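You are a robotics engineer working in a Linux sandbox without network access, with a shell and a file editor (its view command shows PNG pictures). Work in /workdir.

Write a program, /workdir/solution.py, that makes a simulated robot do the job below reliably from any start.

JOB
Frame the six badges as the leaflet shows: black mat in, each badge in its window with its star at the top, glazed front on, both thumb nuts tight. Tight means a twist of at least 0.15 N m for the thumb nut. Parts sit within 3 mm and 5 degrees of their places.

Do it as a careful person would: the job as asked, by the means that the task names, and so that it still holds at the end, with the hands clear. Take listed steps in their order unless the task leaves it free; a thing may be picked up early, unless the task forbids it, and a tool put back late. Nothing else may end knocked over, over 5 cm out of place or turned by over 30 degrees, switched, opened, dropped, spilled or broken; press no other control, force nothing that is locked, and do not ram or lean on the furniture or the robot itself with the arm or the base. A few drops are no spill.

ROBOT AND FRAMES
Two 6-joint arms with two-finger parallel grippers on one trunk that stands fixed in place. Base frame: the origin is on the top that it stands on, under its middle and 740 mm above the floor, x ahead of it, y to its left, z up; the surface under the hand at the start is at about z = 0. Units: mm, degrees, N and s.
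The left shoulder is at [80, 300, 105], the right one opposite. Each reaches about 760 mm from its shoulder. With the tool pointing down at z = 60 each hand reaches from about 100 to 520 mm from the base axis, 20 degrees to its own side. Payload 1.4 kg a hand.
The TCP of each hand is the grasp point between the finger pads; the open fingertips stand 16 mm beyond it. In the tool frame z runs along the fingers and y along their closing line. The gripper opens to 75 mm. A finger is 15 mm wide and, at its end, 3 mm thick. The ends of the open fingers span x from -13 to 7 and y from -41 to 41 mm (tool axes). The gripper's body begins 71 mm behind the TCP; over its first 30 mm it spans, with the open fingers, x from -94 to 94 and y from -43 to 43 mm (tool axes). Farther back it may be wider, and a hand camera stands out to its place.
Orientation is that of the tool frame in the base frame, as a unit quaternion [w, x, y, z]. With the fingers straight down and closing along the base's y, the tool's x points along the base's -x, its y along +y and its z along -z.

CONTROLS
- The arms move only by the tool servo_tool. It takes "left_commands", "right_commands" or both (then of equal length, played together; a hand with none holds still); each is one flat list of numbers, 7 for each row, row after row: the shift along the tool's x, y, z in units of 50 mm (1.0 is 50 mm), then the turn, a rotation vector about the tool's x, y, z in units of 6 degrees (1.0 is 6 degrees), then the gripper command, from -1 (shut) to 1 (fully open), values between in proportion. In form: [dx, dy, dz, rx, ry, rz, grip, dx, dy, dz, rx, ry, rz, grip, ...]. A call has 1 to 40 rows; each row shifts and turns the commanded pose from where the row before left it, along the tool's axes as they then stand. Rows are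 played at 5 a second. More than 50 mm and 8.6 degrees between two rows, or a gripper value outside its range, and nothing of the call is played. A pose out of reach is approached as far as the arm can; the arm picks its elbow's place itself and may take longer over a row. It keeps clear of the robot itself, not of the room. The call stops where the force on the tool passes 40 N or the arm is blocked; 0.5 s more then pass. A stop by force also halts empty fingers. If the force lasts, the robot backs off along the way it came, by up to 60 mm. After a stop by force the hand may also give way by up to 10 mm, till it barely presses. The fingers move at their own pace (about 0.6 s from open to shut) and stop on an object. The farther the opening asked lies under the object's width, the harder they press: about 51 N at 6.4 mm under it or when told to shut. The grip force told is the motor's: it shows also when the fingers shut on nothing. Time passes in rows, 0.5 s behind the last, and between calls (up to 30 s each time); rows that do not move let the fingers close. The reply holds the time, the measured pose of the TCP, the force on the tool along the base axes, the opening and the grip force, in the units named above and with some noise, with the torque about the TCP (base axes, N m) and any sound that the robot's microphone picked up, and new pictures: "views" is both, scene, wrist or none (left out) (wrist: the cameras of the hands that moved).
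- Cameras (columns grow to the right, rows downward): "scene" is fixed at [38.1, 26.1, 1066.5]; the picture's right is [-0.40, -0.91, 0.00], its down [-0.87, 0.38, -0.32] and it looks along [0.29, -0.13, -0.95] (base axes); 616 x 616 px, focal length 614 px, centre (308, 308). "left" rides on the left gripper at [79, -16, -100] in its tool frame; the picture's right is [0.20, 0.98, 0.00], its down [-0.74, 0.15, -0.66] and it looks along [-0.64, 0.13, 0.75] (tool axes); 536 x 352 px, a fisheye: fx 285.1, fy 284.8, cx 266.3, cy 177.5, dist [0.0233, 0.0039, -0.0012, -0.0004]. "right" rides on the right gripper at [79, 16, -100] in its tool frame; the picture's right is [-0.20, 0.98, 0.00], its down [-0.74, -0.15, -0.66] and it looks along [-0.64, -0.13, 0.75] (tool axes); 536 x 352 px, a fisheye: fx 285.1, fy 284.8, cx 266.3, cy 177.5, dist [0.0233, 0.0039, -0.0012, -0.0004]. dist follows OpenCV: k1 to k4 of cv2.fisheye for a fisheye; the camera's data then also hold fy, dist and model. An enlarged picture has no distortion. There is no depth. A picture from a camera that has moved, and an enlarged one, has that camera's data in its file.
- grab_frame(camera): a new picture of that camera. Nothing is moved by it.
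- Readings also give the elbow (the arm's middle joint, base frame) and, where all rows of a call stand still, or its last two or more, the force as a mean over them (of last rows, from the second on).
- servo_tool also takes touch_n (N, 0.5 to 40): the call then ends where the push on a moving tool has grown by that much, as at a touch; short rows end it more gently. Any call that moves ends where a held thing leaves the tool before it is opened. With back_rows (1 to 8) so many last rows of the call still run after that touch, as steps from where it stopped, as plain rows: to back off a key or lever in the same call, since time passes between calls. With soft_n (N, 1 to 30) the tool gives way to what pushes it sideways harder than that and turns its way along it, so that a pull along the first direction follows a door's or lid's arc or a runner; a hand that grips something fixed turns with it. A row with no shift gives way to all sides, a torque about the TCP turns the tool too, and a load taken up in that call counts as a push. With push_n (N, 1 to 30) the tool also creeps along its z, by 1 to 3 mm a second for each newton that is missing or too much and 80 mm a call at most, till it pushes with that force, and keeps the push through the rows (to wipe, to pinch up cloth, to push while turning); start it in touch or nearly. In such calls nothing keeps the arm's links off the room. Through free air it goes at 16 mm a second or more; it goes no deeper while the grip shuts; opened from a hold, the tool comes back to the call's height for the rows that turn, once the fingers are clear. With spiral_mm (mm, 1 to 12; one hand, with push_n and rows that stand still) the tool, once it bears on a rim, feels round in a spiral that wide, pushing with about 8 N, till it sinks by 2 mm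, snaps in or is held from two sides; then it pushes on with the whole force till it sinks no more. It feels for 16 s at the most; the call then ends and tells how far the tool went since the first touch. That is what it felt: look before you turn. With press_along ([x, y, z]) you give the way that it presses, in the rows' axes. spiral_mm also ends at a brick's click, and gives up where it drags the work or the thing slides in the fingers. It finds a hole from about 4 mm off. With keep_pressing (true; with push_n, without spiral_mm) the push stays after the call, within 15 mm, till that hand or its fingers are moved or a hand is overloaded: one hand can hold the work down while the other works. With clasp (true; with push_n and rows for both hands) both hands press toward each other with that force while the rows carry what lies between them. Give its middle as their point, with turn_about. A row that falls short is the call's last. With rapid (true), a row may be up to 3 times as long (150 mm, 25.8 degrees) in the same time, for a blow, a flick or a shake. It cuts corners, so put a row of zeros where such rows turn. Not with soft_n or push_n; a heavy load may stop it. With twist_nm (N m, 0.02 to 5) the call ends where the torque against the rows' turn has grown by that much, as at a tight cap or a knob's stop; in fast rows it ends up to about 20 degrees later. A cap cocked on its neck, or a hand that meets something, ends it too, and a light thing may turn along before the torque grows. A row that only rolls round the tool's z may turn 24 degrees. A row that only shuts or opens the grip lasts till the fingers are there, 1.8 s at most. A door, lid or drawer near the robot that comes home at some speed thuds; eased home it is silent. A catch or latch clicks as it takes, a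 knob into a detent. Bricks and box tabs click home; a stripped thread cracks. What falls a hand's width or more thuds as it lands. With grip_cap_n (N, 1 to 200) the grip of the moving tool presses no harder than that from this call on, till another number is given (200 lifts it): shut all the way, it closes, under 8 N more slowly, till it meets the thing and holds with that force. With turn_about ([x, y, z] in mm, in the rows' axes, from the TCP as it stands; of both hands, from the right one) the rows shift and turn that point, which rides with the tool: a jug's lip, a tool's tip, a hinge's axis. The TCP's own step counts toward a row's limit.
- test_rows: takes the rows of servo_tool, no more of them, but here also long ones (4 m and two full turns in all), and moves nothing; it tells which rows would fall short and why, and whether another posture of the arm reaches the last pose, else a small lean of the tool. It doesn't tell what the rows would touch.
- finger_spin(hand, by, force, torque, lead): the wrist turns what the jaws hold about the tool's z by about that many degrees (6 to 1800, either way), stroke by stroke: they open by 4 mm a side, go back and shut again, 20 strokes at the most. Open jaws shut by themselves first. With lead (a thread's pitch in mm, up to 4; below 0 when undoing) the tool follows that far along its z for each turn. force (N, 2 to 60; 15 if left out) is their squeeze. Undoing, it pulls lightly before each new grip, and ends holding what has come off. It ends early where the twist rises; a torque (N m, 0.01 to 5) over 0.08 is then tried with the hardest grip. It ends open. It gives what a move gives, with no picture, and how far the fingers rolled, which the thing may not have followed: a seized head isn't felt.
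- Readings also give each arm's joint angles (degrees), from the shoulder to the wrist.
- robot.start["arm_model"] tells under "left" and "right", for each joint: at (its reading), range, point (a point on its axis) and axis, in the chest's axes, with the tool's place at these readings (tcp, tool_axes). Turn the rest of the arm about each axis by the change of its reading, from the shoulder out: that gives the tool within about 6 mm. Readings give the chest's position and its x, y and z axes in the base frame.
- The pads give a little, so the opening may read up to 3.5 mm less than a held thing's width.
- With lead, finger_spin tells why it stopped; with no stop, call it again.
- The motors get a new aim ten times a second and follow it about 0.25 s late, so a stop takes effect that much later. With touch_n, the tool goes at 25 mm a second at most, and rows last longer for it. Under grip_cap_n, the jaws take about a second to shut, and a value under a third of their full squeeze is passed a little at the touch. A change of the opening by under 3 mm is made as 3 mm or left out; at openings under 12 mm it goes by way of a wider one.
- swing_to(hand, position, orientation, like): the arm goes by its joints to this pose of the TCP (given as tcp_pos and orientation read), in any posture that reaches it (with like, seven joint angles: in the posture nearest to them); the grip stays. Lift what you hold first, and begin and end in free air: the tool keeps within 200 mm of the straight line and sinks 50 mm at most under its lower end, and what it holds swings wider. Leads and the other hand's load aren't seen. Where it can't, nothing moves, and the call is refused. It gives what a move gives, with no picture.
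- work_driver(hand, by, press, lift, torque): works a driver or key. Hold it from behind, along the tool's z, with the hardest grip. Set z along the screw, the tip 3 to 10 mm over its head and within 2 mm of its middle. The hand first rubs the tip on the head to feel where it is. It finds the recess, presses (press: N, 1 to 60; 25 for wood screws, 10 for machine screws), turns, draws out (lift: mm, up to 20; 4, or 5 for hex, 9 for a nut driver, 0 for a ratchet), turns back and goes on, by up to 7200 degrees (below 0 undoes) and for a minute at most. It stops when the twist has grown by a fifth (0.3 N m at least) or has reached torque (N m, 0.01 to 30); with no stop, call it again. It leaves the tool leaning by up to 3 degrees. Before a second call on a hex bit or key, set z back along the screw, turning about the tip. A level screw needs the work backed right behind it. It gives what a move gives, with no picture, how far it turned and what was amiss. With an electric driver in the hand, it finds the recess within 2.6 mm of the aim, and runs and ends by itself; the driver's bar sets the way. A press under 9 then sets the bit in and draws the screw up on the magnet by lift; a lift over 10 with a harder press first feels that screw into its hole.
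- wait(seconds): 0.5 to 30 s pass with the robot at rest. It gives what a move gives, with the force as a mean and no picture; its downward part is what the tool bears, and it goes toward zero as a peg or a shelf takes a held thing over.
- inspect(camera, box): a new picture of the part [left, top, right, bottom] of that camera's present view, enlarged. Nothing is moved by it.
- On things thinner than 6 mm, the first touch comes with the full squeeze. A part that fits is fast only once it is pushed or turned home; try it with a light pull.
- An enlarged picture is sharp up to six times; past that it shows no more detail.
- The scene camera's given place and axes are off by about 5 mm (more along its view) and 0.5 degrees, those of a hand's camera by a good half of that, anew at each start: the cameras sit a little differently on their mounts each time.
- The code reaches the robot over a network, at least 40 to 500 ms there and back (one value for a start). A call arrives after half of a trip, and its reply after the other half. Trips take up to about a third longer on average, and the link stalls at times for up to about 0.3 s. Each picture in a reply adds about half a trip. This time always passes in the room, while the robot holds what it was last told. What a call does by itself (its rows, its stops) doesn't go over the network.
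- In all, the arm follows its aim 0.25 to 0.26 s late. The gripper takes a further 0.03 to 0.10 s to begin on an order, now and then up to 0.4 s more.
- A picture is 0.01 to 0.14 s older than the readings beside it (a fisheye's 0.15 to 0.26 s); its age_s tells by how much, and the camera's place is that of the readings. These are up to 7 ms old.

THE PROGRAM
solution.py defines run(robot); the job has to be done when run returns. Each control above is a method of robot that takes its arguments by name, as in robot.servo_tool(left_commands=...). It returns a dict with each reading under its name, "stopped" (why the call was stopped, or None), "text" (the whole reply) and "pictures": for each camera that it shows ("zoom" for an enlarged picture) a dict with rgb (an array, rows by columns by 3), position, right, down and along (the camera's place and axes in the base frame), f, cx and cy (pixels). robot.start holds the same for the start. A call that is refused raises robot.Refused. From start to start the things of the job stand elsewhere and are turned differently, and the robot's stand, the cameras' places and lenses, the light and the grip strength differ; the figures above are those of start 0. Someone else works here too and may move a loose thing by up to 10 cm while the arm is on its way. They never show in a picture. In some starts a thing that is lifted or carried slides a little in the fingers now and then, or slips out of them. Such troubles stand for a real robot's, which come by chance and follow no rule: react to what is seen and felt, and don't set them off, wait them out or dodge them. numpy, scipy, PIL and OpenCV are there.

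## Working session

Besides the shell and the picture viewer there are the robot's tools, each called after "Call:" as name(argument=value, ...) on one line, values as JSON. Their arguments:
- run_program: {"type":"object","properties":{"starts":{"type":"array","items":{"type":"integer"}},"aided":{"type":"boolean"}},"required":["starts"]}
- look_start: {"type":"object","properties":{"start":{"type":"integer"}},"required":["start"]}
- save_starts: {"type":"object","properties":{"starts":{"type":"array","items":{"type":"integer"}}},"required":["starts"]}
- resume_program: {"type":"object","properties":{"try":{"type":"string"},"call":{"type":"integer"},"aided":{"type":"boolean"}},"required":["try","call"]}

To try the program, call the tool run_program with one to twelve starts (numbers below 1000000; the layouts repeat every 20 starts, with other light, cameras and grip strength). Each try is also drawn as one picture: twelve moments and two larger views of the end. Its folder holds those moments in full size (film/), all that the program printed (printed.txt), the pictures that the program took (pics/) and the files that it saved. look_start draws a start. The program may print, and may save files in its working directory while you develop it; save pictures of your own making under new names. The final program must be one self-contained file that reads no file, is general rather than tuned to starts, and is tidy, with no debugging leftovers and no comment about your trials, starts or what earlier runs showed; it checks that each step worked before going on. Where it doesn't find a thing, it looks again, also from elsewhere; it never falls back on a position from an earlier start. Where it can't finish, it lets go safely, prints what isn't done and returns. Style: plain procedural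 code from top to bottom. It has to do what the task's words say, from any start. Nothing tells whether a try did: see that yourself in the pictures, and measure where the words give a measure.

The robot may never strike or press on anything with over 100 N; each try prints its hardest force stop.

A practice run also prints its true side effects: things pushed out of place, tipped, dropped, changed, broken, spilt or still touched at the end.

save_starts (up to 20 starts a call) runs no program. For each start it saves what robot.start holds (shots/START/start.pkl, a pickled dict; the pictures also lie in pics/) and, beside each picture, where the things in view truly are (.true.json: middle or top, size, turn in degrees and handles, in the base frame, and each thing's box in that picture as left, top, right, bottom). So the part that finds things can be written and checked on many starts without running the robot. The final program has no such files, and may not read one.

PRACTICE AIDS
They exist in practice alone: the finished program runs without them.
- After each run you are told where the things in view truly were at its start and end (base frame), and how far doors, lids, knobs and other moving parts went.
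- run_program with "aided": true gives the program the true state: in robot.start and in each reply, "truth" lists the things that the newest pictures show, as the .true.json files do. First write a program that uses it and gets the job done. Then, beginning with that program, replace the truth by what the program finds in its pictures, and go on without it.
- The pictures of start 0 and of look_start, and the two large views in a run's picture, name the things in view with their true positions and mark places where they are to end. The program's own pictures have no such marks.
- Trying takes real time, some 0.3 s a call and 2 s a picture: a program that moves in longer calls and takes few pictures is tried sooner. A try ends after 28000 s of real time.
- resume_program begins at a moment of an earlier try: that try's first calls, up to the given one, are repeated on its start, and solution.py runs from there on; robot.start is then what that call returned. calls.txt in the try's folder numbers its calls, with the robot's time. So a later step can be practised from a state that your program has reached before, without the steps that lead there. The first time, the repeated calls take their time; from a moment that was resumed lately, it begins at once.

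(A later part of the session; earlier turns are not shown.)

```bash
cd /workdir; cat src/d_find.py
```

```text
# ---------------------------------------------------------------- recognising things

def face(picture, frame, points):
    """The colours at points of a thing's top face, and whether they show."""
    places = project(picture, carry(frame, points))[0][None]
    return sample(picture["colour"], places)[0], sample(picture["free"], places)[0] > 0.99


def disc_points(radius, step):
    axis = np.arange(-radius, radius + 0.01, step)
    points = block(axis, axis, [0])
    return points[np.hypot(points[:, 0], points[:, 1]) < radius]


def read_badge(picture, frame):
    """The badge's colour, the turn of its star, and how well star and lettering match the face."""
    points = disc_points(16.5, 0.5)
    colours, shows = face(picture, frame, points)
    if shows.mean() < 0.5:
        return None, 0, 0
    colours, (x, y, _) = colours[shows], points[shows].T
    white, turns = colours.min(1), np.arange(0, 360, 3)[:, None]
    up, aside = (np.cos(np.radians(turn)) * x + np.sin(np.radians(turn)) * y for turn in (turns, turns + 90))
    from_point = np.abs(wrapped(np.degrees(np.arctan2(aside, up - STAR_OFFSET)), 72))
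    star = np.hypot(up - STAR_OFFSET, aside) * np.interp(from_point, (0, 36), 1 / np.array(STAR_RADII)) < 1
    rows = np.vstack([white, star + 0.55 * ((np.abs(up + 5) < 4) & (np.abs(aside) < 12))])
    glare = np.linalg.qr(np.c_[x * 0 + 1, x, y, x * x, x * y, y * y])[0]
    rows = rows - rows @ glare @ glare.T
    scores = rows[1:] @ rows[0] / np.linalg.norm(rows[1:], axis=1) / np.hypot(np.linalg.norm(rows[0]), 200)
    ground = np.median(colours[white <= np.percentile(white, 30)], axis=0)
    hue, saturation, _ = cv2.cvtColor(ground[None, None] / 255, cv2.COLOR_RGB2HSV)[0, 0]
    name = min(HUES, key=lambda colour: abs(wrapped(hue - HUES[colour])))
    return name if saturation > 0.25 else None, turns[scores.argmax(), 0], scores.max()


def has_right_inside(picture, kind, frame):
    """Tells the two frames apart: the box shows its pale floor or the black mat, the front shows dim glass."""
    web = np.vstack([block([0], range(-80, 81, 8), [-10]), block(range(-56, 57, 8), (-30.5, 30.5), [-10])])
    inside, shows = face(picture, frame, web)
    rail, rail_shows = face(picture, frame, rectangle((75, 105))[:, :3])
    if shows.sum() < 8 or rail_shows.sum() < 10:
        return False
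    low, middle = np.percentile(inside[shows, 1], (30, 50)) / np.median(rail[rail_shows, 1])
    return low > 0.32 if kind == "front" else low < 0.32 or middle > 0.83


def recognise_badge(picture, guess, spread):
    """From afar the thin ring shows poorly; star and lettering must then match the better."""
    frame, share = fit([picture], "ring", guess, spread, 3)
    if 0.25 < share < 0.7:
        leaning, its_share = fit([picture], "ring", frame, (*spread[:3], 12, 12, 1), 3)
        frame, share = (leaning, its_share) if its_share > share + 0.15 else (frame, share)
    name, turn, match = read_badge(picture, frame) if share > 0.4 else (None, 0, 0)
    if not name or match < max(0.4, 1.05 - share):
        return None, None
    return name, fit([picture], "badge", frame @ pose(turn=(0, 0, turn)), spread, 0.8)[0]


def best_fit(picture, shape, guesses, spread, reach):
    return max((fit([picture], shape, guess, spread, reach) for guess in guesses), key=lambda result: result[1])


def recognise_disc(picture, name, guess, spread):
    """A badge that leans or lies on its face is first found by its colour."""
    spread = (*spread[:3], 12, 12, 1)
    frame, share = measure([picture], name, guess, spread, 5)
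    if 0.2 < share < 0.8:
        guesses = [frame] + [moved(guess, (0, 0, 5), 35 * heading(angle)) for angle in range(0, 360, 45)]
        frame, share = best_fit(picture, name, guesses, spread, 6)
    colour, _, match = read_badge(picture, frame)
    if share < 0.5 or colour != name:
        return None, None
    found = recognise_badge(picture, frame, spread)
    if found[0] or match > 0.25 or share < 0.7:
        return found
    return name, fit([picture], name, frame @ pose((0, 0, -10), (180, 0, 0)), spread, 3)[0]


def shows_collar(picture, frame):
    """A nut's top is smooth. Where rings show on it, the nut stands on its head."""
    points = np.vstack([arc(radius, count=120)[:, :3] for radius in np.arange(4.5, 9.6, 0.5)])
    level = np.log(face(picture, frame, points)[0].sum(1) + 30).reshape(-1, 12, 10).mean(2)
    return np.median(np.abs(level[6:] + level[:-6] - 2 * level[3:-3]).max(0)) > 0.19


def recognise_nut(picture, guess, spread):
    """A nut may also stand on its head, lean on its collar or lie on its side."""
    frame, share = fit([picture], "nut", guess, spread, 5)
    middle = frame @ pose((0, 0, -5)) if share > 0.4 else guess
    if share > 0.4 and shows_collar(picture, frame):
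        frame, share = fit([picture], "nut", middle @ pose((0, 0, -5), (180, 0, 0)), (*spread[:3], 3, 3, 15), 4)
    if 0.2 < share < 0.88:
        guesses = [middle @ pose(turn=tilt * heading(angle)) @ pose((0, 0, 5))
                   for tilt in (44, 90) for angle in range(0, 360, 30)]
        other, its_share = best_fit(picture, "nut", guesses, (*spread[:3], 3, 3, 15), 4)
        if its_share > max(0.78, share + 0.08):
            return "nut", other
    return ("nut", frame) if share > 0.55 else (None, None)


def recognise_board(picture, kind, guess, spread):
    """The box, the front or the mat. The last two may lean on something, and the mat's windows repeat."""
    frame, share = measure([picture], kind, guess, spread, 12)
    if kind != "box" and 0.3 < share < 0.85:
        guesses = [moved(guess, (0, 0, 22), 13 * heading(angle)) for angle in range(0, 360, 45)]
        guesses += [frame @ pose((0, y, 0)) for y in (-61, 61) if kind == "mat"]
        other = best_fit(picture, kind, guesses, (20, 20, 12, 5, 5, 6), 16)
        frame, share = other if other[1] > max(0.75, share + 0.1) else (frame, share)
    if share < (0.7 if kind == "mat" else 0.6) or (kind != "mat" and not has_right_inside(picture, kind, frame)):
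        return None, None
    if kind == "front" and np.all(np.abs(difference(frame, things["box"])[:3]) < (20, 20, 8)):
        return None, None
    return kind, frame @ pose(turn=(0, 0, wrapped(yaw_of(frame), 180) - yaw_of(frame)))


def recognise(picture, kind, guess, spread):
    """Measures a candidate. Gives its name and pose, or two Nones if it is not of that kind."""
    if kind == "badge":
        return recognise_badge(picture, guess, spread)
    if kind == "nut":
        return recognise_nut(picture, guess, spread)
    if kind in HUES:
        return recognise_disc(picture, kind, guess, spread)
    return recognise_board(picture, kind, guess, spread)


def spot(picture, name, centre, half, spread):
    """Looks for a thing within half of centre and notes it, with any other badge that shows."""
    kind, seen = kind_of(name), False
    heights = (centre[2], *{"badge": (23, 11), "nut": (30, 12, 52)}.get(kind, ()))
    for mounted in STUDS.keys() & things.keys() if kind == "nut" else ():
        cover(picture, things[mounted], [2.2 * piece for piece in solids(mounted)])
    if kind == "mat":
        cover(picture, things["box"], solids("box"))
    for shape in dict.fromkeys((kind, name)):
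        for height in heights:
            for guess in candidates(picture, shape, np.r_[centre[:2], height], half, 6 if shape in ("badge", "nut") else 2):
                if seen and shape != "badge":
                    break
                found, frame = recognise(picture, shape, guess, spread)
                if found:
                    things[found], seen = frame, seen or found == name
            if seen:
                return True
    return False


def around(centre, radius):
    return arc(radius, centre[2], centre[:2], 12)[:, :3]


def nearest_hand(point):
    return min(arms, key=lambda hand: bearing(hand, point)[1])


def view_pose(hand, centre, roll=0.0, height=100.0):
    """A pose from which the hand's camera looks down on centre, clear of the leaflet behind the box."""
    azimuth, distance = bearing(hand, centre)
    tips = np.r_[centre[:2], height] - heading(azimuth) * (distance - np.clip(distance, 190, 490))
    if "box" in things:
        tips[0] = min(tips[0], things["box"][0, 3] + 125)
    return hand_pose(tips, azimuth + roll)


def look_for(hand, name, centre, half, roll=0.0):
    if arms[hand]["gap"] < 70:
        set_gap(hand, 75)
    travel(hand, view_pose(hand, centre, roll))
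    size = half + (25 if kind_of(name) in ("badge", "nut") else 110)
    picture = look(hand, around(centre, size))
    return any(spot(picture, name, centre, within, arms[hand]["spread"])
               for within in ((35, half) if name == "nut" else (half,)))


def look_again(name):
    """Looks with a hand's camera around the place where the thing was last seen, and forgets that place if in vain."""
    centre = things.pop(name)[:3, 3]
    return look_for(nearest_hand(centre), name, centre, 110)


def search(name):
    """Finds a thing: where it was last seen, then with the scene camera, then hand over the whole table."""
    height = {"box": BOX_TOP, "front": 34}.get(name, 22)
    if name in things and look_again(name):
        return
    middle = things["box"][:2, 3] if "box" in things else (330, 0)
    likely = {"box": 0, "front": 260, "nut": 260}.get(name, -260)
    for y in sorted((-260, 0, 260), key=lambda y: abs(y - likely)):
        for hand in arms:
            if not arms[hand]["parked"]:
                park(hand)
        centre = np.array([middle[0], middle[1] + y, height], float)
        if spot(look("scene", around(centre, 260)), name, centre, 230, [40, 40, 10, 1, 1, 6]):
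            things[name][2, 3] = height  # from so far off, the height does not show
            if look_again(name):
                return
    grid = [(x, y) for y in range(-390, 391, 130) for x in (-30, 100, -160)]
    for roll in (0, 60):
        for x, y in sorted(grid, key=lambda place: abs(place[1] - likely)):
            centre = np.array([max(170, middle[0] + x), middle[1] + y, height], float)
            hand = nearest_hand(centre)
            if look_for(hand, name, centre, 110, roll * SIDE[hand]):
                return
    raise RuntimeError(f"the {name} is nowhere to be seen")


# ---------------------------------------------------------------- calibration on the box

def fingertip_sightings(hand):
    """Each fingertip's apex in the tool frame, with the ray along which the camera sees it."""
    arm, frame = arms[hand], tool(hand)
    apexes = [np.array([6.7, side * (arm["gap"] / 2 + 1.55), 15]) for side in (-1, 1)]
    picture = look(hand, carry(frame, block((-3, 17), (-50, 50), [15])))
    brightness, result = picture["colour"].max(2), []
    for apex in apexes:
        up = np.cross((0, 1, 0), apex - arm["mount"][:3, 3])
        aside, along = np.meshgrid(np.arange(-9, 9, 0.1), np.arange(-14, 10, 0.1))
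        points = apex + aside[..., None] * (0, 1, 0) + along[..., None] * up / np.linalg.norm(up)
        patch = sample(brightness, project(picture, carry(frame, points))[0])
        finger, ground = np.percentile(patch[:40], 10), np.median(patch)
        _, labels, boxes, _ = cv2.connectedComponentsWithStats(np.uint8(patch < 0.6 * finger + 0.4 * ground))
        dark = labels == 1 + boxes[1:, 4].argmax()
        top = np.flatnonzero(dark.sum(1) >= 5).max()
        if ground > 1.5 * finger and 30 < top < len(patch) - 5 and dark[top - 14:top - 4].sum() < 400:
            seen = points[top, int(round(np.nonzero(dark[top - 14:top - 4])[1].mean()))]
            ray = carry(inverse(arm["mount"]), seen)
            result.append((apex, ray / np.linalg.norm(ray)))
    return result


def adjust(hand, views, tips):
    """Fits the joints' zero points, the arm's footing and the camera's mount. Gives each view's misfit."""
    arm = arms[hand]
    usual = np.array([3] * 6 + [30, 30, 10, 0.5, 0.5] + [3, 3, 3, 0.3, 0.3, 0.3])

    def misfits(values):
        arm["offsets"], arm["base"] = values[:6], pose(values[6:9], (*values[9:11], 0))
        arm["mount"] = moved(arm["stated mount"], values[11:14], values[14:17])
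        result = [difference(tool(hand, joints) @ arm["mount"] @ seen, things["box"]) / [1, 1, 0.7, 0.2, 0.2, 0.2]
                  for joints, seen in views]
        result += [np.cross(carry(inverse(arm["mount"]), apex), ray) / 0.15 for apex, ray in tips]
        return np.concatenate(result + [values / usual])

    best = least_squares(misfits, np.zeros(len(usual)), loss="soft_l1", f_scale=2)
    return np.abs(misfits(best.x)[:6 * len(views)]).reshape(-1, 6).max(1)


def calibrate(hand):
    """The joints read some degrees wrong, so the hand first measures itself against the box and its own fingers."""
    arm, box, views, tips = arms[hand], things["box"], [], []
    centre = box[:3, 3]
    for back, roll, height in ((0, 0, 110), (-10, 75, 85), (-20, -75, 110), (70, 20, 135), (-45, 0, 70),
                               (20, 40, 120), (20, -40, 90), (0, -20, 130)):
        travel(hand, view_pose(hand, centre - heading(bearing(hand, centre)[0]) * back, roll, height))
        if len(tips) < 4:
            tips += fingertip_sightings(hand)
        picture = look(hand, carry(box, rectangle((100, 130))[:, :3]))
        found = spot(picture, "box", centre, 30 if views else 90, UNCALIBRATED)
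        seen, things["box"] = things["box"], box
        if found and np.abs(difference(seen, box)[3:]).max() < 20:
            views.append((arm["joints"], inverse(picture["pose"]) @ seen))
            misfits = adjust(hand, views, tips)
            if len(views) >= 4 and misfits.max() > 5:
                del views[misfits.argmax()]
                adjust(hand, views, tips)
        if len(views) >= 5 and len(tips) >= 2:
            break
    if len(views) < 4 or len(tips) < 2:
        raise RuntimeError(f"the {hand} hand could not be calibrated")
    arm["spread"] = CALIBRATED
```

```bash
cd /workdir; cat src/e_handle.py
```

```text
# ---------------------------------------------------------------- choosing a grasp

def grasps(kind):
    """Tool poses in a thing's frame, each with a cost."""
    if kind == "mat":
        return [(tilt + abs(y) / 10, hand_pose((0, y, -6), yaw, tilt))
                for y in (0, -61, 61) for yaw in (90, -90) for tilt in range(0, 25, 2)]
    if kind == "front":
        return [(tilt + (x > 0) * 20, hand_pose((x, 0, -9), yaw, tilt))
                for x in (-75, 75) for yaw in (90, -90) for tilt in range(0, 21, 4)]
    if kind == "nut":
        return [(0, hand_pose((0, 0, -9), yaw)) for yaw in range(-180, 180, 15)]
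    return [(tilt, hand_pose((0, 0, -5.7 + 0.08 * tilt), yaw, tilt))
            for yaw in range(-180, 180, 15) for tilt in range(0, 15, 2)]


def finger_room(frame, gap, name):
    """How far the fingers, opened to gap, stay from the other things, and the gripper from the trunk."""
    sides = [(7, 3, 16), (-7, 3, 16), (7, 5, 6), (-4, 5, 6), (-14.5, 5, 6), (7, 9, -9), (-26, 9, -9)]
    points = carry(frame, [(x, side * (gap / 2 + y), z) for x, y, z in sides for side in (-1, 1)])
    body = carry(frame, block((-94, 0, 110), (-45, 45), [-90]))
    room = np.hypot(body[:, 0], body[:, 1]).min() - TRUNK_RADIUS
    for other, place in things.items():
        if other in (name, "mat"):
            continue
        x, y, _ = np.abs(carry(inverse(place), points)).T
        if other in ("box", "front"):
            aside = np.abs(np.maximum(x - 75, y - 105)) - 10
        else:
            aside = np.hypot(x, y) - (BADGE_RADIUS if other in WINDOWS else NUT_RADIUS)
        room = min(room, np.maximum(aside, 2 * (points[:, 2] - place[2, 3])).min())
    return room


def roll_of(hand, frame):
    """How far the tool in this pose is rolled from looking away from its arm's axis."""
    return wrapped(yaw_of(frame) + 180 - bearing(hand, frame[:3, 3])[0])


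def turned_for(hand, place, grasp, roll=0.0):
    """The place, turned about its upright axis so that the hand in this grasp has that roll."""
    return moved(place, turn=(0, 0, roll - roll_of(hand, place @ grasp)))


def staleness(name, frame):
    """A cost for coming at a thing from a side that has been tried before."""
    return sum(3 * (abs(wrapped(yaw - yaw_of(frame))) < 20) for other, yaw in approaches if other == name)


def choose_straddle(name):
    """A hand and an upright grasp across the disc of a badge or nut that lies askew."""
    frame, options = things[name], []
    middle = carry(frame, (0, 0, -4.5))
    tips = middle - (0, 0, min(5, (middle[2] - carry(frame, np.vstack(solids(name)))[:, 2].min()) / 2))
    hand, lean = nearest_hand(tips), np.degrees(np.arctan2(frame[1, 2], frame[0, 2]))
    for yaw in range(0, 360, 15 if tilt_of(frame) > 180 - ASKEW else 180):
        goal = hand_pose(tips, lean + yaw)
        roll = abs(roll_of(hand, goal))
        if roll < 105:
            crowding = 3 * max(0, 3 - finger_room(goal, GRIPS[kind_of(name)][0], name))
            options.append((crowding + roll / 40 + staleness(name, goal), goal))
    goal = min(options, key=lambda option: option[0])[1]
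    goal[:3, :3] = tool(hand, solve_leaning(hand, raised(goal, 20), 4.0))[:3, :3]
    return hand, inverse(frame) @ moved(goal, tips - carry(goal, (0, 0, FINGERTIP)))


def choose_grasp(name, goal, any_turn):
    """The hand and the grasp that serve best both where the thing lies and at goal, or None."""
    kind = kind_of(name)
    opening, width, _ = GRIPS[kind]
    options = []
    for cost, grasp in grasps(kind):
        start = things[name] @ grasp
        cost += 3 * max(0, 3 - finger_room(start, opening, name)) + staleness(name, start)
        for hand in arms:
            end = (turned_for(hand, goal, grasp) if any_turn else goal) @ grasp
            roll = max(abs(roll_of(hand, frame)) for frame in (start, end))
            if roll < 113 and max(bearing(hand, frame[:3, 3])[1] for frame in (start, end)) < 570:
                crowding = 3 * max(0, 3 - finger_room(end, width + 4, name))
                options.append((cost + crowding + roll / 40, hand, grasp, (start, end)))
    for _, hand, grasp, ends in sorted(options, key=lambda option: option[0]):
        if all(leeway(hand, raised(end, height)) > 4 for end in ends for height in (HOVER[kind], 0)):
            return hand, grasp
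    return None


# ---------------------------------------------------------------- picking up and setting down

def look_over(hand, name, frame, margin=8):
    """A picture of a thing in this pose."""
    return look(hand, carry(frame, np.vstack(solids(name)) * (1 + margin / SIZES[kind_of(name)])))


def shape_of(name):
    """The shape by which a thing is measured as it now lies."""
    return name if name in WINDOWS and tilt_of(things[name]) > 90 else kind_of(name)


def find_near(name, picture, spread):
    """Looks for a thing within 25 mm of its noted pose. A thing that shows no turn keeps the noted one."""
    before = things[name]
    if 5 < tilt_of(before) < 150:
        frame, share = measure([picture], shape_of(name), before, (8, 8, 6, 3, 3, 3), 6)
        if share > (0.6 if name == "nut" else 0.75):
            things[name] = frame
            return True
    top = carry(before, np.vstack(solids(name)))[:, 2].max()
    found = spot(picture, name, np.r_[before[:2, 3], top], 25, spread)
    if found and shape_of(name) in ("nut", *WINDOWS):
        things[name] = spun_like(things[name], before)
    return found


def track(name, picture, tilt=0.7):
    """Measures a thing anew near the pose in which it was last seen. Its tilt is good to about tilt."""
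    frame, share = measure([picture], shape_of(name), things[name], (4, 4, 3, tilt, tilt, 2), 5)
    if share > 0.65:
        things[name] = frame
    elif not find_near(name, picture, (20, 20, 6, tilt, tilt, 6)):
        raise RuntimeError(f"the {name} is not where it was")


def check_hold(hand, picture):
    """Measures how the held thing sits in the fingers, and marks what it hides."""
    arm = arms[hand]
    name = arm["held"]
    if not holds(hand):
        raise RuntimeError(f"the {name} is no longer in the hand")
    guess = tool(hand) @ arm["in hand"]
    frame, share = measure([picture], kind_of(name), guess, (4, 4, 3, 4, 4, 4), 4)
    if name == "nut" and tilt_of(inverse(guess) @ frame) < 6.5:  # a smaller tilt is not told from its chamfer
        frame, share = measure([picture], "nut", guess, (3, 3, 2, 0.3, 0.3, 0.1), 4)
    if share < 0.6:
        raise RuntimeError(f"the {name} has shifted in the hand")
    arm["in hand"], things[name] = inverse(tool(hand)) @ frame, frame
    cover(picture, frame, solids(name))


def holds(hand):
    arm = arms[hand]
    return arm["held"] is not None and abs(arm["gap"] - GRIPS[kind_of(arm["held"])][1]) < 5


def grip(hand, name, grasp):
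    """Shuts the fingers, which centre the thing between them."""
    arm = arms[hand]
    set_gap(hand, 0, GRIPS[kind_of(name)][2])
    arm["held"], arm["in hand"] = name, inverse(tool(hand)) @ things[name]
    arm["in hand"][1, 3] = inverse(grasp)[1, 3]
    if not holds(hand):
        raise RuntimeError(f"the fingers missed the {name}")


def pick_up(hand, name, grasp):
    """Takes the thing. Gives False, with the hand empty, if it is not where it was seen."""
    arm, kind = arms[hand], kind_of(name)
    planned = things[name]
    approaches.append((name, yaw_of(planned @ grasp)))
    set_gap(hand, GRIPS[kind][0])
    travel(hand, raised(planned @ grasp, 45))
    if not find_near(name, look_over(hand, name, planned, 25), arm["spread"]):
        search(name)
        return False
    if np.abs(difference(things[name], planned)[3:]).max() > (15 if tilt_of(planned) > ASKEW else 8):
        return False
    if tilt_of(planned) > ASKEW:
        grasp = inverse(things[name]) @ moved(planned @ grasp, difference(things[name], planned)[:3])
    rim = carry(things[name], np.vstack(solids(name)))[:, 2].max()
    above = 5 + rim - carry(things[name] @ grasp, (0, 0, FINGERTIP))[2]
    for _ in range(3):
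        settle(hand, raised(things[name] @ grasp, min(above, 40)), 1.0, 2)
        track(name, look_over(hand, name, things[name]))
        goal = things[name] @ grasp
        error = difference(goal, tool(hand))
        if np.linalg.norm(error[:2]) > 12 or np.abs(error[3:]).max() > 8:
            return False
        if np.linalg.norm(error[:2]) < (1.2 if kind == "nut" else 2.0):
            break
    expect_free(sink(hand, goal[2, 3]))
    if tool(hand)[2, 3] > goal[2, 3] + 2.8:
        expect_free(sink(hand, goal[2, 3] + 1))
    arm["taken from"] = things[name]
    grip(hand, name, grasp)
    expect_free(sink(hand, goal[2, 3] + 14, 3))
    return True


def carry_over(hand, goal, height, within=2.0):
    """Brings the held thing to height above goal."""
    arm = arms[hand]
    target = raised(goal, height) @ inverse(arm["in hand"])
    if np.linalg.norm(difference(target, tool(hand))[:2]) > 15:
        travel(hand, raised(target, 8))
    return settle(hand, target, within, 3 if within > 1 else 6, SIZES[kind_of(arm["held"])])


def lower(hand, goal):
    """Takes the held thing straight down to goal's height, and on until it rests."""
    expect_free(sink(hand, (goal @ inverse(arms[hand]["in hand"]))[2, 3] + 1))
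    for _ in range(6):
        height = tool(hand)[2, 3]
        expect_free(sink(hand, height - 2.5, 1.0))
        if height - tool(hand)[2, 3] < 1.2:
            return


def let_go(hand):
    """Opens a little and draws the fingers straight up."""
    arm = arms[hand]
    things[arm["held"]] = tool(hand) @ arm["in hand"]
    set_gap(hand, max(arm["gap"], GRIPS[kind_of(arm["held"])][1]) + 5)
    arm["held"] = None
    sink(hand, tool(hand)[2, 3] + 22, 4)


def set_down(hand, place):
    carry_over(hand, place, 12)
    lower(hand, place)
    let_go(hand)


def spare_places(name):
    """Free places on the table before the board, where either hand can take a badge or nut."""
    others = [frame for other, frame in things.items() if other != name]
    for y in (0, 50, -50, 100, -100):
        place = pose((things["box"][0, 3] - 130 - SIZES[kind_of(name)], y, THICKNESS[kind_of(name)]))
        if all(np.linalg.norm(difference(frame, place)[:2]) > 75 for frame in others):
            yield place


def relay(name):
    """Lays a thing aside for the hand that can bring it to its place."""
    for place in spare_places(name) if kind_of(name) in ("badge", "nut") else ():
        choice = choose_grasp(name, place, True)
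        if choice:
            hand, grasp = choice
            if pick_up(hand, name, grasp):
                set_down(hand, turned_for(hand, place, grasp))
            return
    del things[name]
    raise RuntimeError(f"no hand reaches the {name}")


def hand_over(giver):
    """Passes a thing that was taken upside down to the other hand, which takes it from the opposite side."""
    taker, name = OTHER[giver], arms[giver]["held"]
    hold, grasp = inverse(spun_like(arms[giver]["in hand"], np.eye(4))), hand_pose((0, 0, -8 if name == "nut" else -6), 0)
    crosswise, back = pose(turn=(0, 0, -90 * SIDE[giver])), pose((0, 0, -36))
    approach = crosswise @ pose((0, 0, 50)) @ grasp
    meeting = max((hand_pose((250, y, 250), -90 * SIDE[giver], tilt) for y in (-25, 0, 25) for tilt in range(70, 111, 10)),
                  key=lambda place: min(leeway(giver, place @ hold @ back), leeway(taker, place @ approach)))
    travel(giver, meeting @ hold)
    set_gap(taker, GRIPS[kind_of(name)][0])
    go_over(taker, meeting @ approach)
    frame = meeting @ crosswise
    for distance in (22, 14):
        picture = look_over(taker, name, frame, 25)
        picture["pose"] = inverse(frame) @ picture["pose"]
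        if not spot(picture, name, np.zeros(3), 25, (20, 20, 10, 2, 2, 6)) or tilt_of(things[name]) > 20:
            raise RuntimeError(f"the {taker} hand does not see the {name} in the other")
        things[name], frame = frame @ things[name], frame @ pose(things[name][:3, 3])
        settle(taker, frame @ pose((0, 0, distance)) @ grasp, 1.0, 3)
    expect_free(follow(taker, line(taker, tool(taker), frame @ grasp, 2)))
    arms[taker]["taken from"] = turned_for(taker, next(spare_places(name)), grasp)
    grip(taker, name, grasp)
    set_gap(giver, arms[giver]["gap"] + 14)
    arms[giver]["held"] = None
    expect_free(follow(giver, line(giver, tool(giver), tool(giver) @ back, 6)))
    return taker


def set_upright(name):
    """Takes a badge or nut that lies askew and lays it aside, tipped so far that it comes to rest upright."""
    hand, grasp = choose_straddle(name)
    if not pick_up(hand, name, grasp):
        return
    if tilt_of(things[name]) > 125:
        hand = hand_over(hand)
    x, _, z = arms[hand]["in hand"][:3, 2]
    tips = min(spare_places(name), key=lambda place: bearing(hand, place[:3, 3])[1])[:3, 3]
    frame = hand_pose(tips, -90 * SIDE[hand], np.clip(np.degrees(np.arctan2(-x, -z)), -28, 28))
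    place = frame @ arms[hand]["in hand"]
    set_down(hand, raised(place, -carry(place, np.vstack(solids(name)))[:, 2].min()))
    search(name)


def fetch(name, goal):
    """Takes the thing in a hand that can bring it to goal, and gives that hand."""
    if name not in things:
        search(name)
    for _ in range(8):
        if kind_of(name) in ("badge", "nut") and tilt_of(things[name]) > ASKEW:
            set_upright(name)
            continue
        choice = choose_grasp(name, goal, name == "nut")
        if choice is None:
            relay(name)
        elif pick_up(choice[0], name, choice[1]):
            return choice[0]
    raise RuntimeError(f"the {name} could not be picked up")


def free_hands():
    """After a mishap: puts back what a hand still holds, and looks where a lost thing fell."""
    take_readings(robot.wait(seconds=1.0))
    for hand, arm in arms.items():
        if holds(hand):
            set_down(hand, arm["taken from"])
        lost, arm["held"] = arm["held"], None
        if arm["grip"] == -1:
            set_gap(hand, arm["gap"] + 8)
        if lost:
            place = levelled(tool(hand) @ arm["in hand"])
            things[lost] = raised(place, arm["taken from"][2, 3] - place[2, 3])
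            go_over(hand, raised(tool(hand), 40))
            search(lost)
```

```bash
cd /workdir; cat src/f_steps.py src/g_run.py; cat dev/hooks.py dev/x2.py dev/build.sh dev/ed.py dev/lg.sh
```

```text
# ---------------------------------------------------------------- the leaflet's steps

def place_of(name):
    """Where a part belongs."""
    x, y = {**WINDOWS, **STUDS}.get(name, (0, 0))
    bed = {"front": 0, "nut": THICKNESS["front"]}.get(kind_of(name), -BOX_DEPTH)
    return things["box"] @ pose((x, y, bed + THICKNESS[kind_of(name)]))


def misplacement(name):
    """How far a part is from its place, along that place's axes."""
    return difference(inverse(place_of(name)) @ things[name], np.eye(4))


def put_mat():
    hand = fetch("mat", place_of("mat"))
    for height in (HOVER["mat"] + 8, HOVER["mat"]):
        carry_over(hand, place_of("mat"), height)
        picture = look_over(hand, "box", things["box"])
        check_hold(hand, picture)
        track("box", picture)
    carry_over(hand, place_of("mat"), HOVER["mat"] - 2, 0.8)
    expect_free(sink(hand, (place_of("mat") @ inverse(arms[hand]["in hand"]))[2, 3] + 2))
    let_go(hand)
    travel(hand, raised(tool(hand), 40))
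    picture = look_over(hand, "box", things["box"])
    track("box", picture)
    cover(picture, things["box"], solids("box"))
    things["mat"] = place_of("mat")
    track("mat", picture, 4)
    error = misplacement("mat")
    return abs(error[2]) < 2.5 and np.abs(error[3:5]).max() < 1.5


def track_window(name, picture):
    """Measures the badge's window anew, and moves the box's pose along with it."""
    guess = raised(place_of(name), THICKNESS["mat"] - THICKNESS["badge"])
    frame, share = measure([picture], "window", guess, (4, 4, 2, 0.3, 0.3, 0.01), 5)
    if share < 0.6:
        raise RuntimeError(f"the window for the {name} badge does not show")
    things["box"] = moved(things["box"], difference(frame, guess)[:3])


def badge_is_in(name):
    """So near its window, a badge lies level only if it has dropped in."""
    error = misplacement(name)
    return np.linalg.norm(error[:3]) < 8 and np.linalg.norm(error[3:5]) < 2.3 and abs(error[5]) < 3


def put_badge(name):
    hand = fetch(name, place_of(name))
    carry_over(hand, place_of(name), HOVER["badge"])
    picture = look_over(hand, name, raised(place_of(name), 8), 14)
    check_hold(hand, picture)
    track_window(name, picture)
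    if np.linalg.norm(carry_over(hand, place_of(name), 8, 0.7)[:2]) > 2:
        raise RuntimeError(f"the {name} badge could not be lined up with its window")
    expect_free(sink(hand, (place_of(name) @ inverse(arms[hand]["in hand"]))[2, 3] + 0.5))
    let_go(hand)
    things[name] = place_of(name)
    track(name, look_over(hand, name, things[name]), 5)
    return badge_is_in(name)


def look_from_above():
    """A picture of the box in which all six windows show between the fingers."""
    set_gap("left", 75)
    travel("left", hand_pose(carry(things["box"], (-8, 62, 100)), yaw_of(things["box"]) - 90))
    return look_over("left", "box", things["box"])


def survey_badges():
    """Measures all badges against the box and sets anew any that has shifted."""
    track("box", look_from_above())
    for name in WINDOWS:
        picture = look_over("left", name, place_of(name), 14)
        if not spot(picture, name, place_of(name)[:3, 3], 12, (4, 4, 3, 5, 5, 6)) or not badge_is_in(name):
            put_badge(name)
            return False
        seats[name] = inverse(things["box"]) @ things[name]
    return True


def track_display(picture):
    """Measures the box anew by the badges, which still show when the front hides its rails."""
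    frame, share = measure([picture], "display", things["box"], (4, 4, 3, 1, 1, 2), 5)
    if share < 0.5:
        raise RuntimeError("the badges do not show through the glass")
    things["box"] = frame


def watch_front(hand):
    """How far the held front is from its place."""
    picture = look_over(hand, "box", things["box"])
    check_hold(hand, picture)
    track_display(picture)
    return misplacement("front")


def front_is_on():
    """Looks from above whether the front lies flush on the box."""
    picture = look_from_above()
    frame, share = measure([picture], "front", place_of("front"), (4, 4, 4, 2, 2, 2), 5)
    if share < 0.65 or not has_right_inside(picture, "front", frame):
        return False
    things["front"] = frame
    cover(picture, frame, solids("front"))
    track_display(picture)
    error = misplacement("front")
    return np.abs(error[:3]).max() < 2.5 and np.abs(error[3:]).max() < 1.5


def put_front():
    if "front" in things and np.linalg.norm(misplacement("front")[:2]) < 15 and front_is_on():
        return True
    hand = fetch("front", place_of("front"))
    carry_over(hand, place_of("front"), HOVER["front"] + 4)
    watch_front(hand)
    for x, y in NUDGES:
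        carry_over(hand, place_of("front") @ pose((x, y, 0)), STUD_HEIGHT + 3.5, 0.6)
        tips = tool(hand)[2, 3] - watch_front(hand)[2] + STUD_HEIGHT
        expect_free(sink(hand, tips - 7, 1.5))
        error = watch_front(hand)
        if error[2] + STUD_Y * abs(np.radians(error[3])) < STUD_HEIGHT - 2.5:
            lower(hand, place_of("front"))
            let_go(hand)
            return front_is_on()
        expect_free(sink(hand, tips + 5))
    raise RuntimeError("the front does not go onto the studs")


def track_closed_box(hand):
    """Measures the box anew by the front that lies on it."""
    picture = look_over(hand, "front", place_of("front"), 4)
    frame, share = measure([picture], "front", place_of("front"), (4, 4, 3, 1, 1, 2), 5)
    if share < 0.65:
        raise RuntimeError("the box is not where it was")
    things["front"], things["box"] = frame, frame @ pose((0, 0, -THICKNESS["front"]))


def watch_nut(hand, name):
    """How far the held nut is from its seat on the stud of that name."""
    track_closed_box(hand)
    check_hold(hand, look_over(hand, "nut", tool(hand) @ arms[hand]["in hand"], 12))
    return difference(things["nut"], place_of(name))[:3]


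def stroke(hand):
    """Turns the gripped nut clockwise and opens. Gives the angle at which it was tight, or None."""
    start = tool(hand)
    turns = np.linspace(0, -STROKE_ROLL - roll_of(hand, start), 31)[1:]
    reply = follow(hand, [solve_leaning(hand, moved(start, (0, 0, PITCH * turn / 360), (0, 0, turn))) for turn in turns],
                   twist_nm=TWIST)
    set_gap(hand, 44)
    if reply["stopped"] and "torque" in reply["stopped"]:
        return abs(wrapped(yaw_of(start) - yaw_of(tool(hand))))
    return expect_free(reply)


def find_stud(hand, name):
    """How far the stud, seen from under the held nut, stands from the middle of its hole in the front."""
    track_closed_box(hand)
    picture = look_over(hand, "nut", raised(tool(hand) @ arms[hand]["in hand"], -5), 14)
    check_hold(hand, picture)
    guess = things["box"] @ pose((*STUDS[name], STUD_HEIGHT))
    frame, share = fit([picture], "stud", guess, (2, 2, 0.05, 0.1, 0.1, 0.1), 2.5)
    if share < 0.6:
        raise RuntimeError(f"the stud for the {name} does not show")
    return difference(frame, guess)[:3]


def start_nut(name):
    """Lines a loose nut up just over the stud's tip and lets it settle on. Pushed on, it would jolt the badges."""
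    hand = fetch("nut", place_of(name))
    arm = arms[hand]
    carry_over(hand, turned_for(hand, place_of(name), inverse(arm["in hand"]), STROKE_ROLL), HOVER["nut"])
    offset = find_stud(hand, name)
    for attempt in range(8):
        goal = turned_for(hand, moved(place_of(name), offset), inverse(arm["in hand"]), STROKE_ROLL)
        carry_over(hand, goal, 10.8, 0.4)
        error = watch_nut(hand, name) - offset
        if np.linalg.norm(error[:2]) < 0.5 + 0.04 * attempt and error[2] < 11.8 + 0.1 * attempt:
            return let_go(hand)
    raise RuntimeError(f"the {name} could not be lined up with its stud")


def look_at_stud(hand, name):
    """Brings the open fingers over the stud, rolled back for a stroke. Notes the nut on it, if there is one."""
    if abs(arms[hand]["gap"] - 44) > 3:
        set_gap(hand, 44)
    grasp = hand_pose((0, 0, 12), 0)
    travel(hand, turned_for(hand, place_of(name), grasp, STROKE_ROLL) @ grasp)
    track_closed_box(hand)
    guess = raised(place_of(name), 3)
    frame, share = fit([look_over(hand, name, guess, 12)], "nut", guess, (1, 1, 4, 0.3, 0.3, 0.1), 4)
    things.pop(name, None)
    if share > 0.45 and np.linalg.norm(difference(frame, guess)[:2]) < 3:
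        things[name] = frame
        things.pop("nut", None)
    return name in things


def put_nut(name):
    """Runs a nut down its stud, until two strokes in a row end on the full twist."""
    hand, was_tight = nearest_hand(place_of(name)[:3, 3]), False
    if not look_at_stud(hand, name):
        start_nut(name)
    grasp = hand_pose((0, 0, -8), 0)
    for _ in range(16):
        if not look_at_stud(hand, name):
            raise RuntimeError(f"the {name} is not on its stud")
        settle(hand, turned_for(hand, things[name], grasp, STROKE_ROLL) @ grasp, 1.5, 3)
        set_gap(hand, 0, 40)
        if abs(arms[hand]["gap"] - GRIPS["nut"][1]) > 4:
            raise RuntimeError(f"the fingers missed the {name}")
        angle = stroke(hand)
        if was_tight and angle is not None and angle < 60:
            return misplacement(name)[2] < 2.5
        was_tight = angle is not None
    return False


# ---------------------------------------------------------------- the job

def get_ready():
    for hand in arms:
        park(hand)
        feel_friction(hand)
        park(hand)
    search("box")
    things["box"] = pose(np.r_[things["box"][:2, 3], BOX_TOP], (0, 0, yaw_of(things["box"])))
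    for hand in arms:
        calibrate(hand)
    return True


def find_box_again(closed):
    """Looks whether the box has been moved, and takes along what is noted as being on it."""
    before, name = things["box"], "front" if closed else "box"
    on_it = {other: inverse(before) @ frame for other, frame in things.items()
             if np.all(np.abs(carry(inverse(before), frame[:3, 3])[:2]) < FRAME_OUTER)}
    centre = things[name][:3, 3]
    if look_for(nearest_hand(centre), name, centre, 120):
        box = things[name] @ inverse(on_it[name])
        things.update({other: box @ frame for other, frame in on_it.items()})


def persist(step, *arguments):
    """Tries a step until it has worked, clearing up after each mishap."""
    for attempt in range(8):
        try:
            if attempt:
                free_hands()
            if attempt and step is not get_ready:
                find_box_again(step is put_nut)
            if step(*arguments):
                return True
        except (RuntimeError, robot.Refused) as trouble:
            print(f"Trouble: {trouble}.")
    return False


def withdraw():
    """Lets go of anything still held and takes both hands clear of the work."""
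    for action, arguments in 2 * [(free_hands, ()), (park, ("left",)), (park, ("right",))]:
        try:
            if not all(arm["parked"] and not arm["held"] for arm in arms.values()):
                action(*arguments)
        except (RuntimeError, robot.Refused) as trouble:
            print(f"Trouble: {trouble}.")


def run(the_robot):
    global robot
    robot = the_robot
    for hand in SIDE:
        set_up_arm(hand)
    steps = [("measuring the arms", get_ready), ("the mat", put_mat),
             *((f"the {name} badge", put_badge, name) for name in WINDOWS),
             ("checking the badges", survey_badges), ("the glazed front", put_front),
             *((f"the {name}", put_nut, name) for name in STUDS)]
    while steps and persist(*steps[0][1:]):
        del steps[0]
    withdraw()
    print("Not done: " + ", ".join(step[0] for step in steps) + "." if steps else "The badges are framed.")


# ======== development hooks ========
import pickle as _pk, time as _time, os as _os, copy as _copy, types as _types, traceback as _tb
from PIL import Image as _Image
np.set_printoptions(linewidth=220, suppress=True, precision=2)
_D = dict(n=0, calls=0, t0=_time.time(), clock=0, log=open('log.txt', 'w'), depth=0)
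def six(T): return np.r_[T[:3, 3], difference(T, levelled(T))[3:5], yaw_of(T)]
def say(*a): print(f"[{_D['calls']:3d} {_D['clock']:4.0f}s]", *a, file=_D['log'], flush=True)
def _wrap_robot(real):
    w = _types.SimpleNamespace(start=real.start, Refused=real.Refused)
    def mk(name):
        def f(**k):
            _D['calls'] += 1
            r = getattr(real, name)(**k)
            _D['clock'] = r.get('clock', _D['clock'])
            if name != 'inspect': _D['last'] = r
            odd = [l for l in r['text'].split('\n') if l.strip() and not l.startswith(('left_', 'right_', 'chest', 'clock', 'head')) and 'joints allow' not in l]
            if name not in ('inspect', 'grab_frame') and odd:
                say('!!', name, {a: b for a, b in k.items() if 'commands' not in a}, '|', ' / '.join(odd)[:260], 'gaps', r.get('left_finger_gap'), r.get('right_finger_gap'))
            return r
        return f
    for n in ('servo_tool', 'inspect', 'grab_frame', 'wait', 'finger_spin', 'test_rows', 'swing_to'): setattr(w, n, mk(n))
    return w
_look = look
def look(camera, points):
    p = _look(camera, points); _D['n'] += 1; p['id'] = _D['n']
    _Image.fromarray(p['rgb']).save(f"p{_D['n']:03d}.png")
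    meta = {k: v for k, v in p.items() if k not in ('rgb', 'colour', 'free')}
    meta.update(cam=camera, things=dict(things), seats=dict(seats), arm=dict(arms[camera]) if camera in arms else None, tool=tool(camera) if camera in arms else None)
    _pk.dump(meta, open(f"p{_D['n']:03d}.pkl", 'wb')); return p
_fit = fit
def fit(pictures, shape, guess, spread, reach, *a, **k):
    T, q = _fit(pictures, shape, guess, spread, reach, *a, **k)
    with open('fits.pkl', 'ab') as f: _pk.dump(dict(ids=[p['id'] for p in pictures], shape=shape, guess=guess, spread=spread, reach=reach, T=T, q=q, free=[np.packbits(p['free'] > .5) for p in pictures] if q > .4 or reach < 12 and shape not in ('ring', 'nut') else None), f)
    if shape != 'ring' and not (shape == 'nut' and spread[5] == 15 and q < .75) and (q > .4 or reach < 12 and shape != 'nut') and not (shape == 'badge' and reach < 1): say('  fit', [p['id'] for p in pictures], shape, six(T), 'd', difference(T, guess), f'q {q:.2f}')
    return T, q
def _trace(name):
    f = globals().get(name)
    if f is None: return
    def g(*a, **k):
        short = lambda v: six(v) if isinstance(v, np.ndarray) and v.shape == (4, 4) else '..' if isinstance(v, (list, dict)) or callable(v) else v
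        if name in _BEFORE: say('>', name, *map(short, a))
        try: r = f(*a, **k)
        except RuntimeError as e:
            if not hasattr(e, 'told'): e.told = 1; say('XX', name, e)
            raise
        if name == 'spot': say('  spot', a[0]['id'], a[1], r, six(things[a[1]]) if r else '')
        elif name in _AFTER: say(' ', name, *map(short, a), '->', *(map(short, r) if isinstance(r, tuple) else [short(r)]))
        return r
    g.tag = name; globals()[name] = g
_BEFORE = ['start_nut', 'find_box_again', 'survey_badges', 'search', 'calibrate', 'pick_up', 'put_mat', 'put_badge', 'put_front', 'put_nut', 'relay', 'set_down', 'lower', 'unwind']
_AFTER = ['settle', 'adjust', 'choose_grasp', 'misplacement', 'spot']
for _n in set(_BEFORE + _AFTER): _trace(_n)
_follow = follow
def follow(hand, path, **k):
    r = _follow(hand, path, **k); e = np.linalg.norm(difference(tool(hand, path[-1]), tool(hand))[:3])
    if e > 12: say('  LAG', hand, round(e), path[-1] - arms[hand]['joints'], 'at', arms[hand]['joints'])
    return r
def force(hand): return np.array(_D['last'][hand + '_ft_force'])
_sink = sink
def sink(hand, height, *a, **k):
    s = tool(hand); r = _sink(hand, height, *a, **k)
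    say('  sink', hand, f'{s[2,3]:.1f}->{height:.1f}', 'err', difference(tool(hand), raised(s, height - s[2, 3])), 'F', force(hand)); return r
_set_gap = set_gap
def set_gap(hand, gap, *a, **k):
    r = _set_gap(hand, gap, *a, **k); say('  gap', hand, gap, '->', arms[hand]['gap'], r[hand + '_gripper_force']); return r
def checkpoint(tag):
    _pk.dump(dict(arms=arms, things=things, seats=seats, start={k: v for k, v in robot.start.items() if k != 'truth'}, calls=_D['calls']), open(f'state_{tag}.pkl', 'wb')); say('== checkpoint', tag, 'real', round(_time.time() - _D['t0']))
def restore(real, tag):
    "after resume_program: takes the state of the try named in /workdir/tmp/resume.txt"
    global robot
    st = _pk.load(open(f"/workdir/runs/{open('/workdir/tmp/resume.txt').read().strip()}/state_{tag}.pkl", 'rb'))
    robot = _wrap_robot(real); robot.start = st['start']; arms.update(st['arms']); [a.setdefault('friction', FRICTION) for a in arms.values()]; things.update(st["things"]); seats.update(st.get("seats", {})); _D['calls'] = st['calls']
    take_readings(robot.wait(seconds=0.5))
def begin(real):
    global robot
    robot = _wrap_robot(real)
    for h in SIDE: set_up_arm(h)
_run, _persist = run, persist
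def persist(step, *a):
    r = _persist(step, *a); tag = (a[0] if a else getattr(step,'tag',step.__name__)).replace(' ', '_'); say('STEP', tag, r); checkpoint(tag); return r
_stroke = stroke
def stroke(hand):
    r = _stroke(hand); say('  stroke', hand, r); return r
_watch_nut = watch_nut
def watch_nut(hand, name):
    r = _watch_nut(hand, name); say('  watch_nut', r, 'F', force(hand)); return r
_find_stud = find_stud
def find_stud(hand, name):
    r = _find_stud(hand, name); say('  find_stud', r); return r
_search = search
def search(name):
    try: return _search(name)
    except RuntimeError as e:
        if 'nowhere' in str(e): checkpoint('lost'); raise KeyError(str(e))
        raise
_free_hands = free_hands
def free_hands():
    _D['mishaps'] = _D.get('mishaps', 0) + 1; checkpoint(f"mishap{_D['mishaps']}"); return _free_hands()
def run(real):
    try: _run(_wrap_robot(real))
    except Exception: print(_tb.format_exc()[-600:])
#!/bin/bash
# build.sh [experiment.py]: program parts + hooks + experiment -> solution.py
cd /workdir; cat src/[a-z]_*.py dev/hooks.py $1 > solution.py; python3 -m py_compile solution.py && wc -l solution.py
def sub(p, old, new, count=1):
    s=open(p).read(); assert old in s, (p, old); open(p,'w').write(s.replace(old,new,count))
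def between(p, a, b, new):
    s=open(p).read(); i=s.index(a); j=s.index(b,i) if b else len(s); open(p,'w').write(s[:i]+new+s[j:])
A,B,C,D,H,F,G=['/workdir/src/'+n+'.py' for n in 'a_base b_motion c_vision d_find e_handle f_steps g_run'.split()]
#!/bin/bash
# lg.sh RUN_START FROM_PATTERN [N]: brief log
sed -n "/$2/,\$p" /workdir/runs/$1/log.txt | grep -vE ' gap | sink |  fit |  settle |grip .*None|> lower|misplacement|> look_again' | cut -c1-150 | head -${3:-40}
```

```bash
cd /workdir; for s in 122 123; do grep -n -B14 -A3 "could not be lined up" runs/036_start$s/log.txt | cut -c1-190; echo ------; done; grep -n -B12 -A3 "XX" runs/036_start131/log.txt | cut -c1-190
```

```text
79-[ 78  185s]   spot 26 green True [ 268.35 -136.66   21.41   -0.27    0.28   17.51]
80-[ 78  185s]   choose_grasp green [375.7   -7.73  23.25  -0.06  -0.12  -2.78] False -> right [  -0.     -0.     10.3   155.88   90.   -150.  ]
81-[ 78  185s] > pick_up right green [  -0.     -0.     10.3   155.88   90.   -150.  ]
82-[ 79  188s]   gap right 57 -> 57.0 0.0
83-[ 81  190s]   spot 27 green True [ 268.94 -134.16   21.42   -0.06    0.31   17.53]
84-[ 83  195s]   settle right [ 268.99 -134.15   42.55 -121.4  -132.64 -132.47] 1.0 2 -> [ 0.6   1.04  1.08  0.4  -0.17  0.05]
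85-[ 84  195s]   fit [28] badge [ 268.22 -135.77   21.73   -0.26    0.29   17.54] d [-0.72 -1.61  0.31 -0.2  -0.02  0.01] q 1.00
86-[ 85  198s]   sink right 41.5->32.0 err [-0.17  1.23  1.04  0.08 -0.22 -0.  ] F [ 0.5 -1.3  2.3]
87-[ 86  199s]   gap right 0 -> 42.5 22.1
88-[ 87  201s]   sink right 32.1->46.0 err [ 0.34  0.27  1.7   0.04 -0.11 -0.26] F [ 0.8  0.1 -2.8]
89-[ 90  210s]   settle right [ 376.78   -7.12   50.59  159.77   82.35 -152.73] 2.0 3 22 -> [-0.1  -0.46 -2.84 -0.3  -0.05 -0.33]
90-[ 91  210s]   fit [29] badge [375.92  -7.27  43.2   -0.12   0.06  -2.04] d [ 0.12 -0.05  0.11 -0.36  0.14  0.41] q 1.00
91-[ 91  210s]   fit [29] window [374.24  -7.1   16.2   -0.06  -0.14  -2.78] d [-1.45  0.63 -2.05  0.   -0.03  0.  ] q 1.00
92-[ 97  225s]   settle right [ 375.19   -6.51   39.44  160.58   81.32 -153.14] 0.7 6 22 -> [ 1.98 -0.43  1.74  0.38  0.04 -0.13]
93:[ 97  225s] XX put_badge the green badge could not be lined up with its window
94-[ 97  225s] == checkpoint mishap1 real 554
95-[ 98  227s] > set_down right [ 268.22 -135.77   21.73   -0.26    0.29   17.54]
96-[101  236s]   settle right [ 268.98 -134.85   43.96 -122.26 -131.91 -132.83] 2.0 3 22 -> [-0.38 -1.13  1.55 -0.03  0.06 -0.14]
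------
103-[ 87  225s]   gap left 57 -> 57.0 0.1
104-[ 89  233s]   LAG left 14 [ 0.28 -0.9   3.26 -0.02  0.19  0.07] at [53.35 38.88 61.56 78.62 88.53 26.19]
105-[ 90  233s]   spot 32 green True [271.67 -23.75  23.61  -0.27   0.18  17.31]
106-[ 92  240s]   settle left [271.7  -23.7   44.74 159.1  -83.5  152.31] 1.0 2 -> [ 3.33 -1.02  3.34 -0.43 -0.23 -0.34]
107-[ 93  240s]   fit [33] badge [272.04 -23.5   22.7   -0.13   0.14  17.29] d [ 0.37  0.24 -0.91  0.14 -0.03 -0.02] q 1.00
108-[ 95  246s]   settle left [272.07 -23.48  43.83 159.2  -83.62 152.29] 1.0 2 -> [ 0.52 -0.01 -0.1  -0.21  0.08  0.01]
109-[ 96  246s]   fit [34] badge [272.06 -23.21  22.64  -0.01   0.04  17.29] d [ 0.02  0.29 -0.07  0.12 -0.1   0.  ] q 1.00
110-[ 97  248s]   sink left 43.9->32.9 err [-0.94 -0.29  1.49 -0.11  0.03 -0.  ] F [ 0.4 -0.8  1.6]
111-[ 98  250s]   gap left 0 -> 42.5 21.3
112-[ 99  252s]   sink left 33.5->46.9 err [ 0.7  -0.07  1.62 -0.25 -0.05  0.11] F [-0.1  0.4 -3.3]
113-[102  260s]   settle left [ 371.6   106.99   50.39 -121.31  132.86  132.4 ] 2.0 3 22 -> [ 0.8   0.57  1.95 -0.11 -0.21  0.1 ]
114-[103  260s]   fit [35] badge [371.69 105.46  37.6   -0.03   0.11  -2.57] d [ 0.01  0.01  0.04 -0.02  0.03  0.23] q 1.00
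115-[103  260s]   fit [35] window [374.32 105.76  16.79  -0.1   -0.15  -2.71] d [ 1.79 -0.24 -0.73  0.01 -0.02  0.  ] q 0.98
116-[109  277s]   settle left [ 373.38  106.74   40.62 -120.74  133.33  132.16] 0.7 6 22 -> [-1.76  0.96 -2.2   0.25  0.23  0.28]
117:[109  277s] XX put_badge the green badge could not be lined up with its window
118-[109  277s] == checkpoint mishap1 real 605
119-[110  279s] > set_down left [272.06 -23.21  22.64  -0.01   0.04  17.29]
120-[114  290s]   settle left [ 270.89  -22.63   45.48 -159.1    84.02  152.16] 2.0 3 22 -> [-0.26  0.25  0.73  0.06  0.1   0.13]
------
253-[204  457s]   gap left 40 -> 39.9 0.1
254-[206  461s]   fit [63] front [387.43 328.65  33.61   0.72   0.24  -0.97] d [-1.12  0.36  8.42  0.72  0.23  1.03] q 1.00
255-[206  461s]   spot 63 front True [387.43 328.65  33.61   0.72   0.24  -0.97]
256-[208  469s]   settle left [ 312.48  329.83   56.43   -3.04 -179.72   89.03] 1.0 2 -> [ 0.55  0.28  1.07 -0.06 -0.17  0.04]
257-[209  469s]   fit [64] front [386.98 328.71  33.31   0.67   0.35  -0.62] d [-0.46  0.06 -0.31 -0.05  0.1   0.35] q 0.99
258-[210  472s]   sink left 55.4->40.8 err [-0.07 -0.25  0.88 -0.    0.16  0.  ] F [1.  1.1 1.1]
259-[211  473s]   gap left 0 -> 19.5 54.3
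260-[212  474s]   sink left 41.1->54.8 err [-3.84  0.55  0.24  0.08  0.73  0.17] F [-0.6  0.7 -4.9]
261-[215  484s]   settle left [ 213.12   70.59   83.15   -3.7  -179.61   88.82] 2.0 3 115 -> [-0.55  0.34 -0.66  0.03 -0.17 -0.16]
262-[216  484s]   fit [65] front [288.43  70.78  75.01  -0.38  -2.91  -1.3 ] d [-0.17  1.18 -1.06 -0.66 -3.18 -0.68] q 0.59
263-[216  484s]   fit [65] front [288.51  70.24  74.75  -0.41  -3.05  -1.31] d [-0.1   0.64 -1.33 -0.69 -3.33 -0.68] q 0.60
264-[216  484s]   fit [65] front [287.77  70.66  75.25   1.72   0.04  -0.88] d [-0.84  1.06 -0.82  1.43 -0.23 -0.24] q 0.38
265:[216  484s] XX put_front the front has shifted in the hand
266-[216  484s] == checkpoint mishap1 real 1068
267-[217  486s] > set_down left [386.98 328.71  33.31   0.67   0.35  -0.62]
268-[220  495s]   settle left [ 312.05  329.28   53.14   -3.15 -179.38   88.99] 2.0 3 115 -> [-1.56 -0.47 -2.25 -0.    0.32  0.  ]
```

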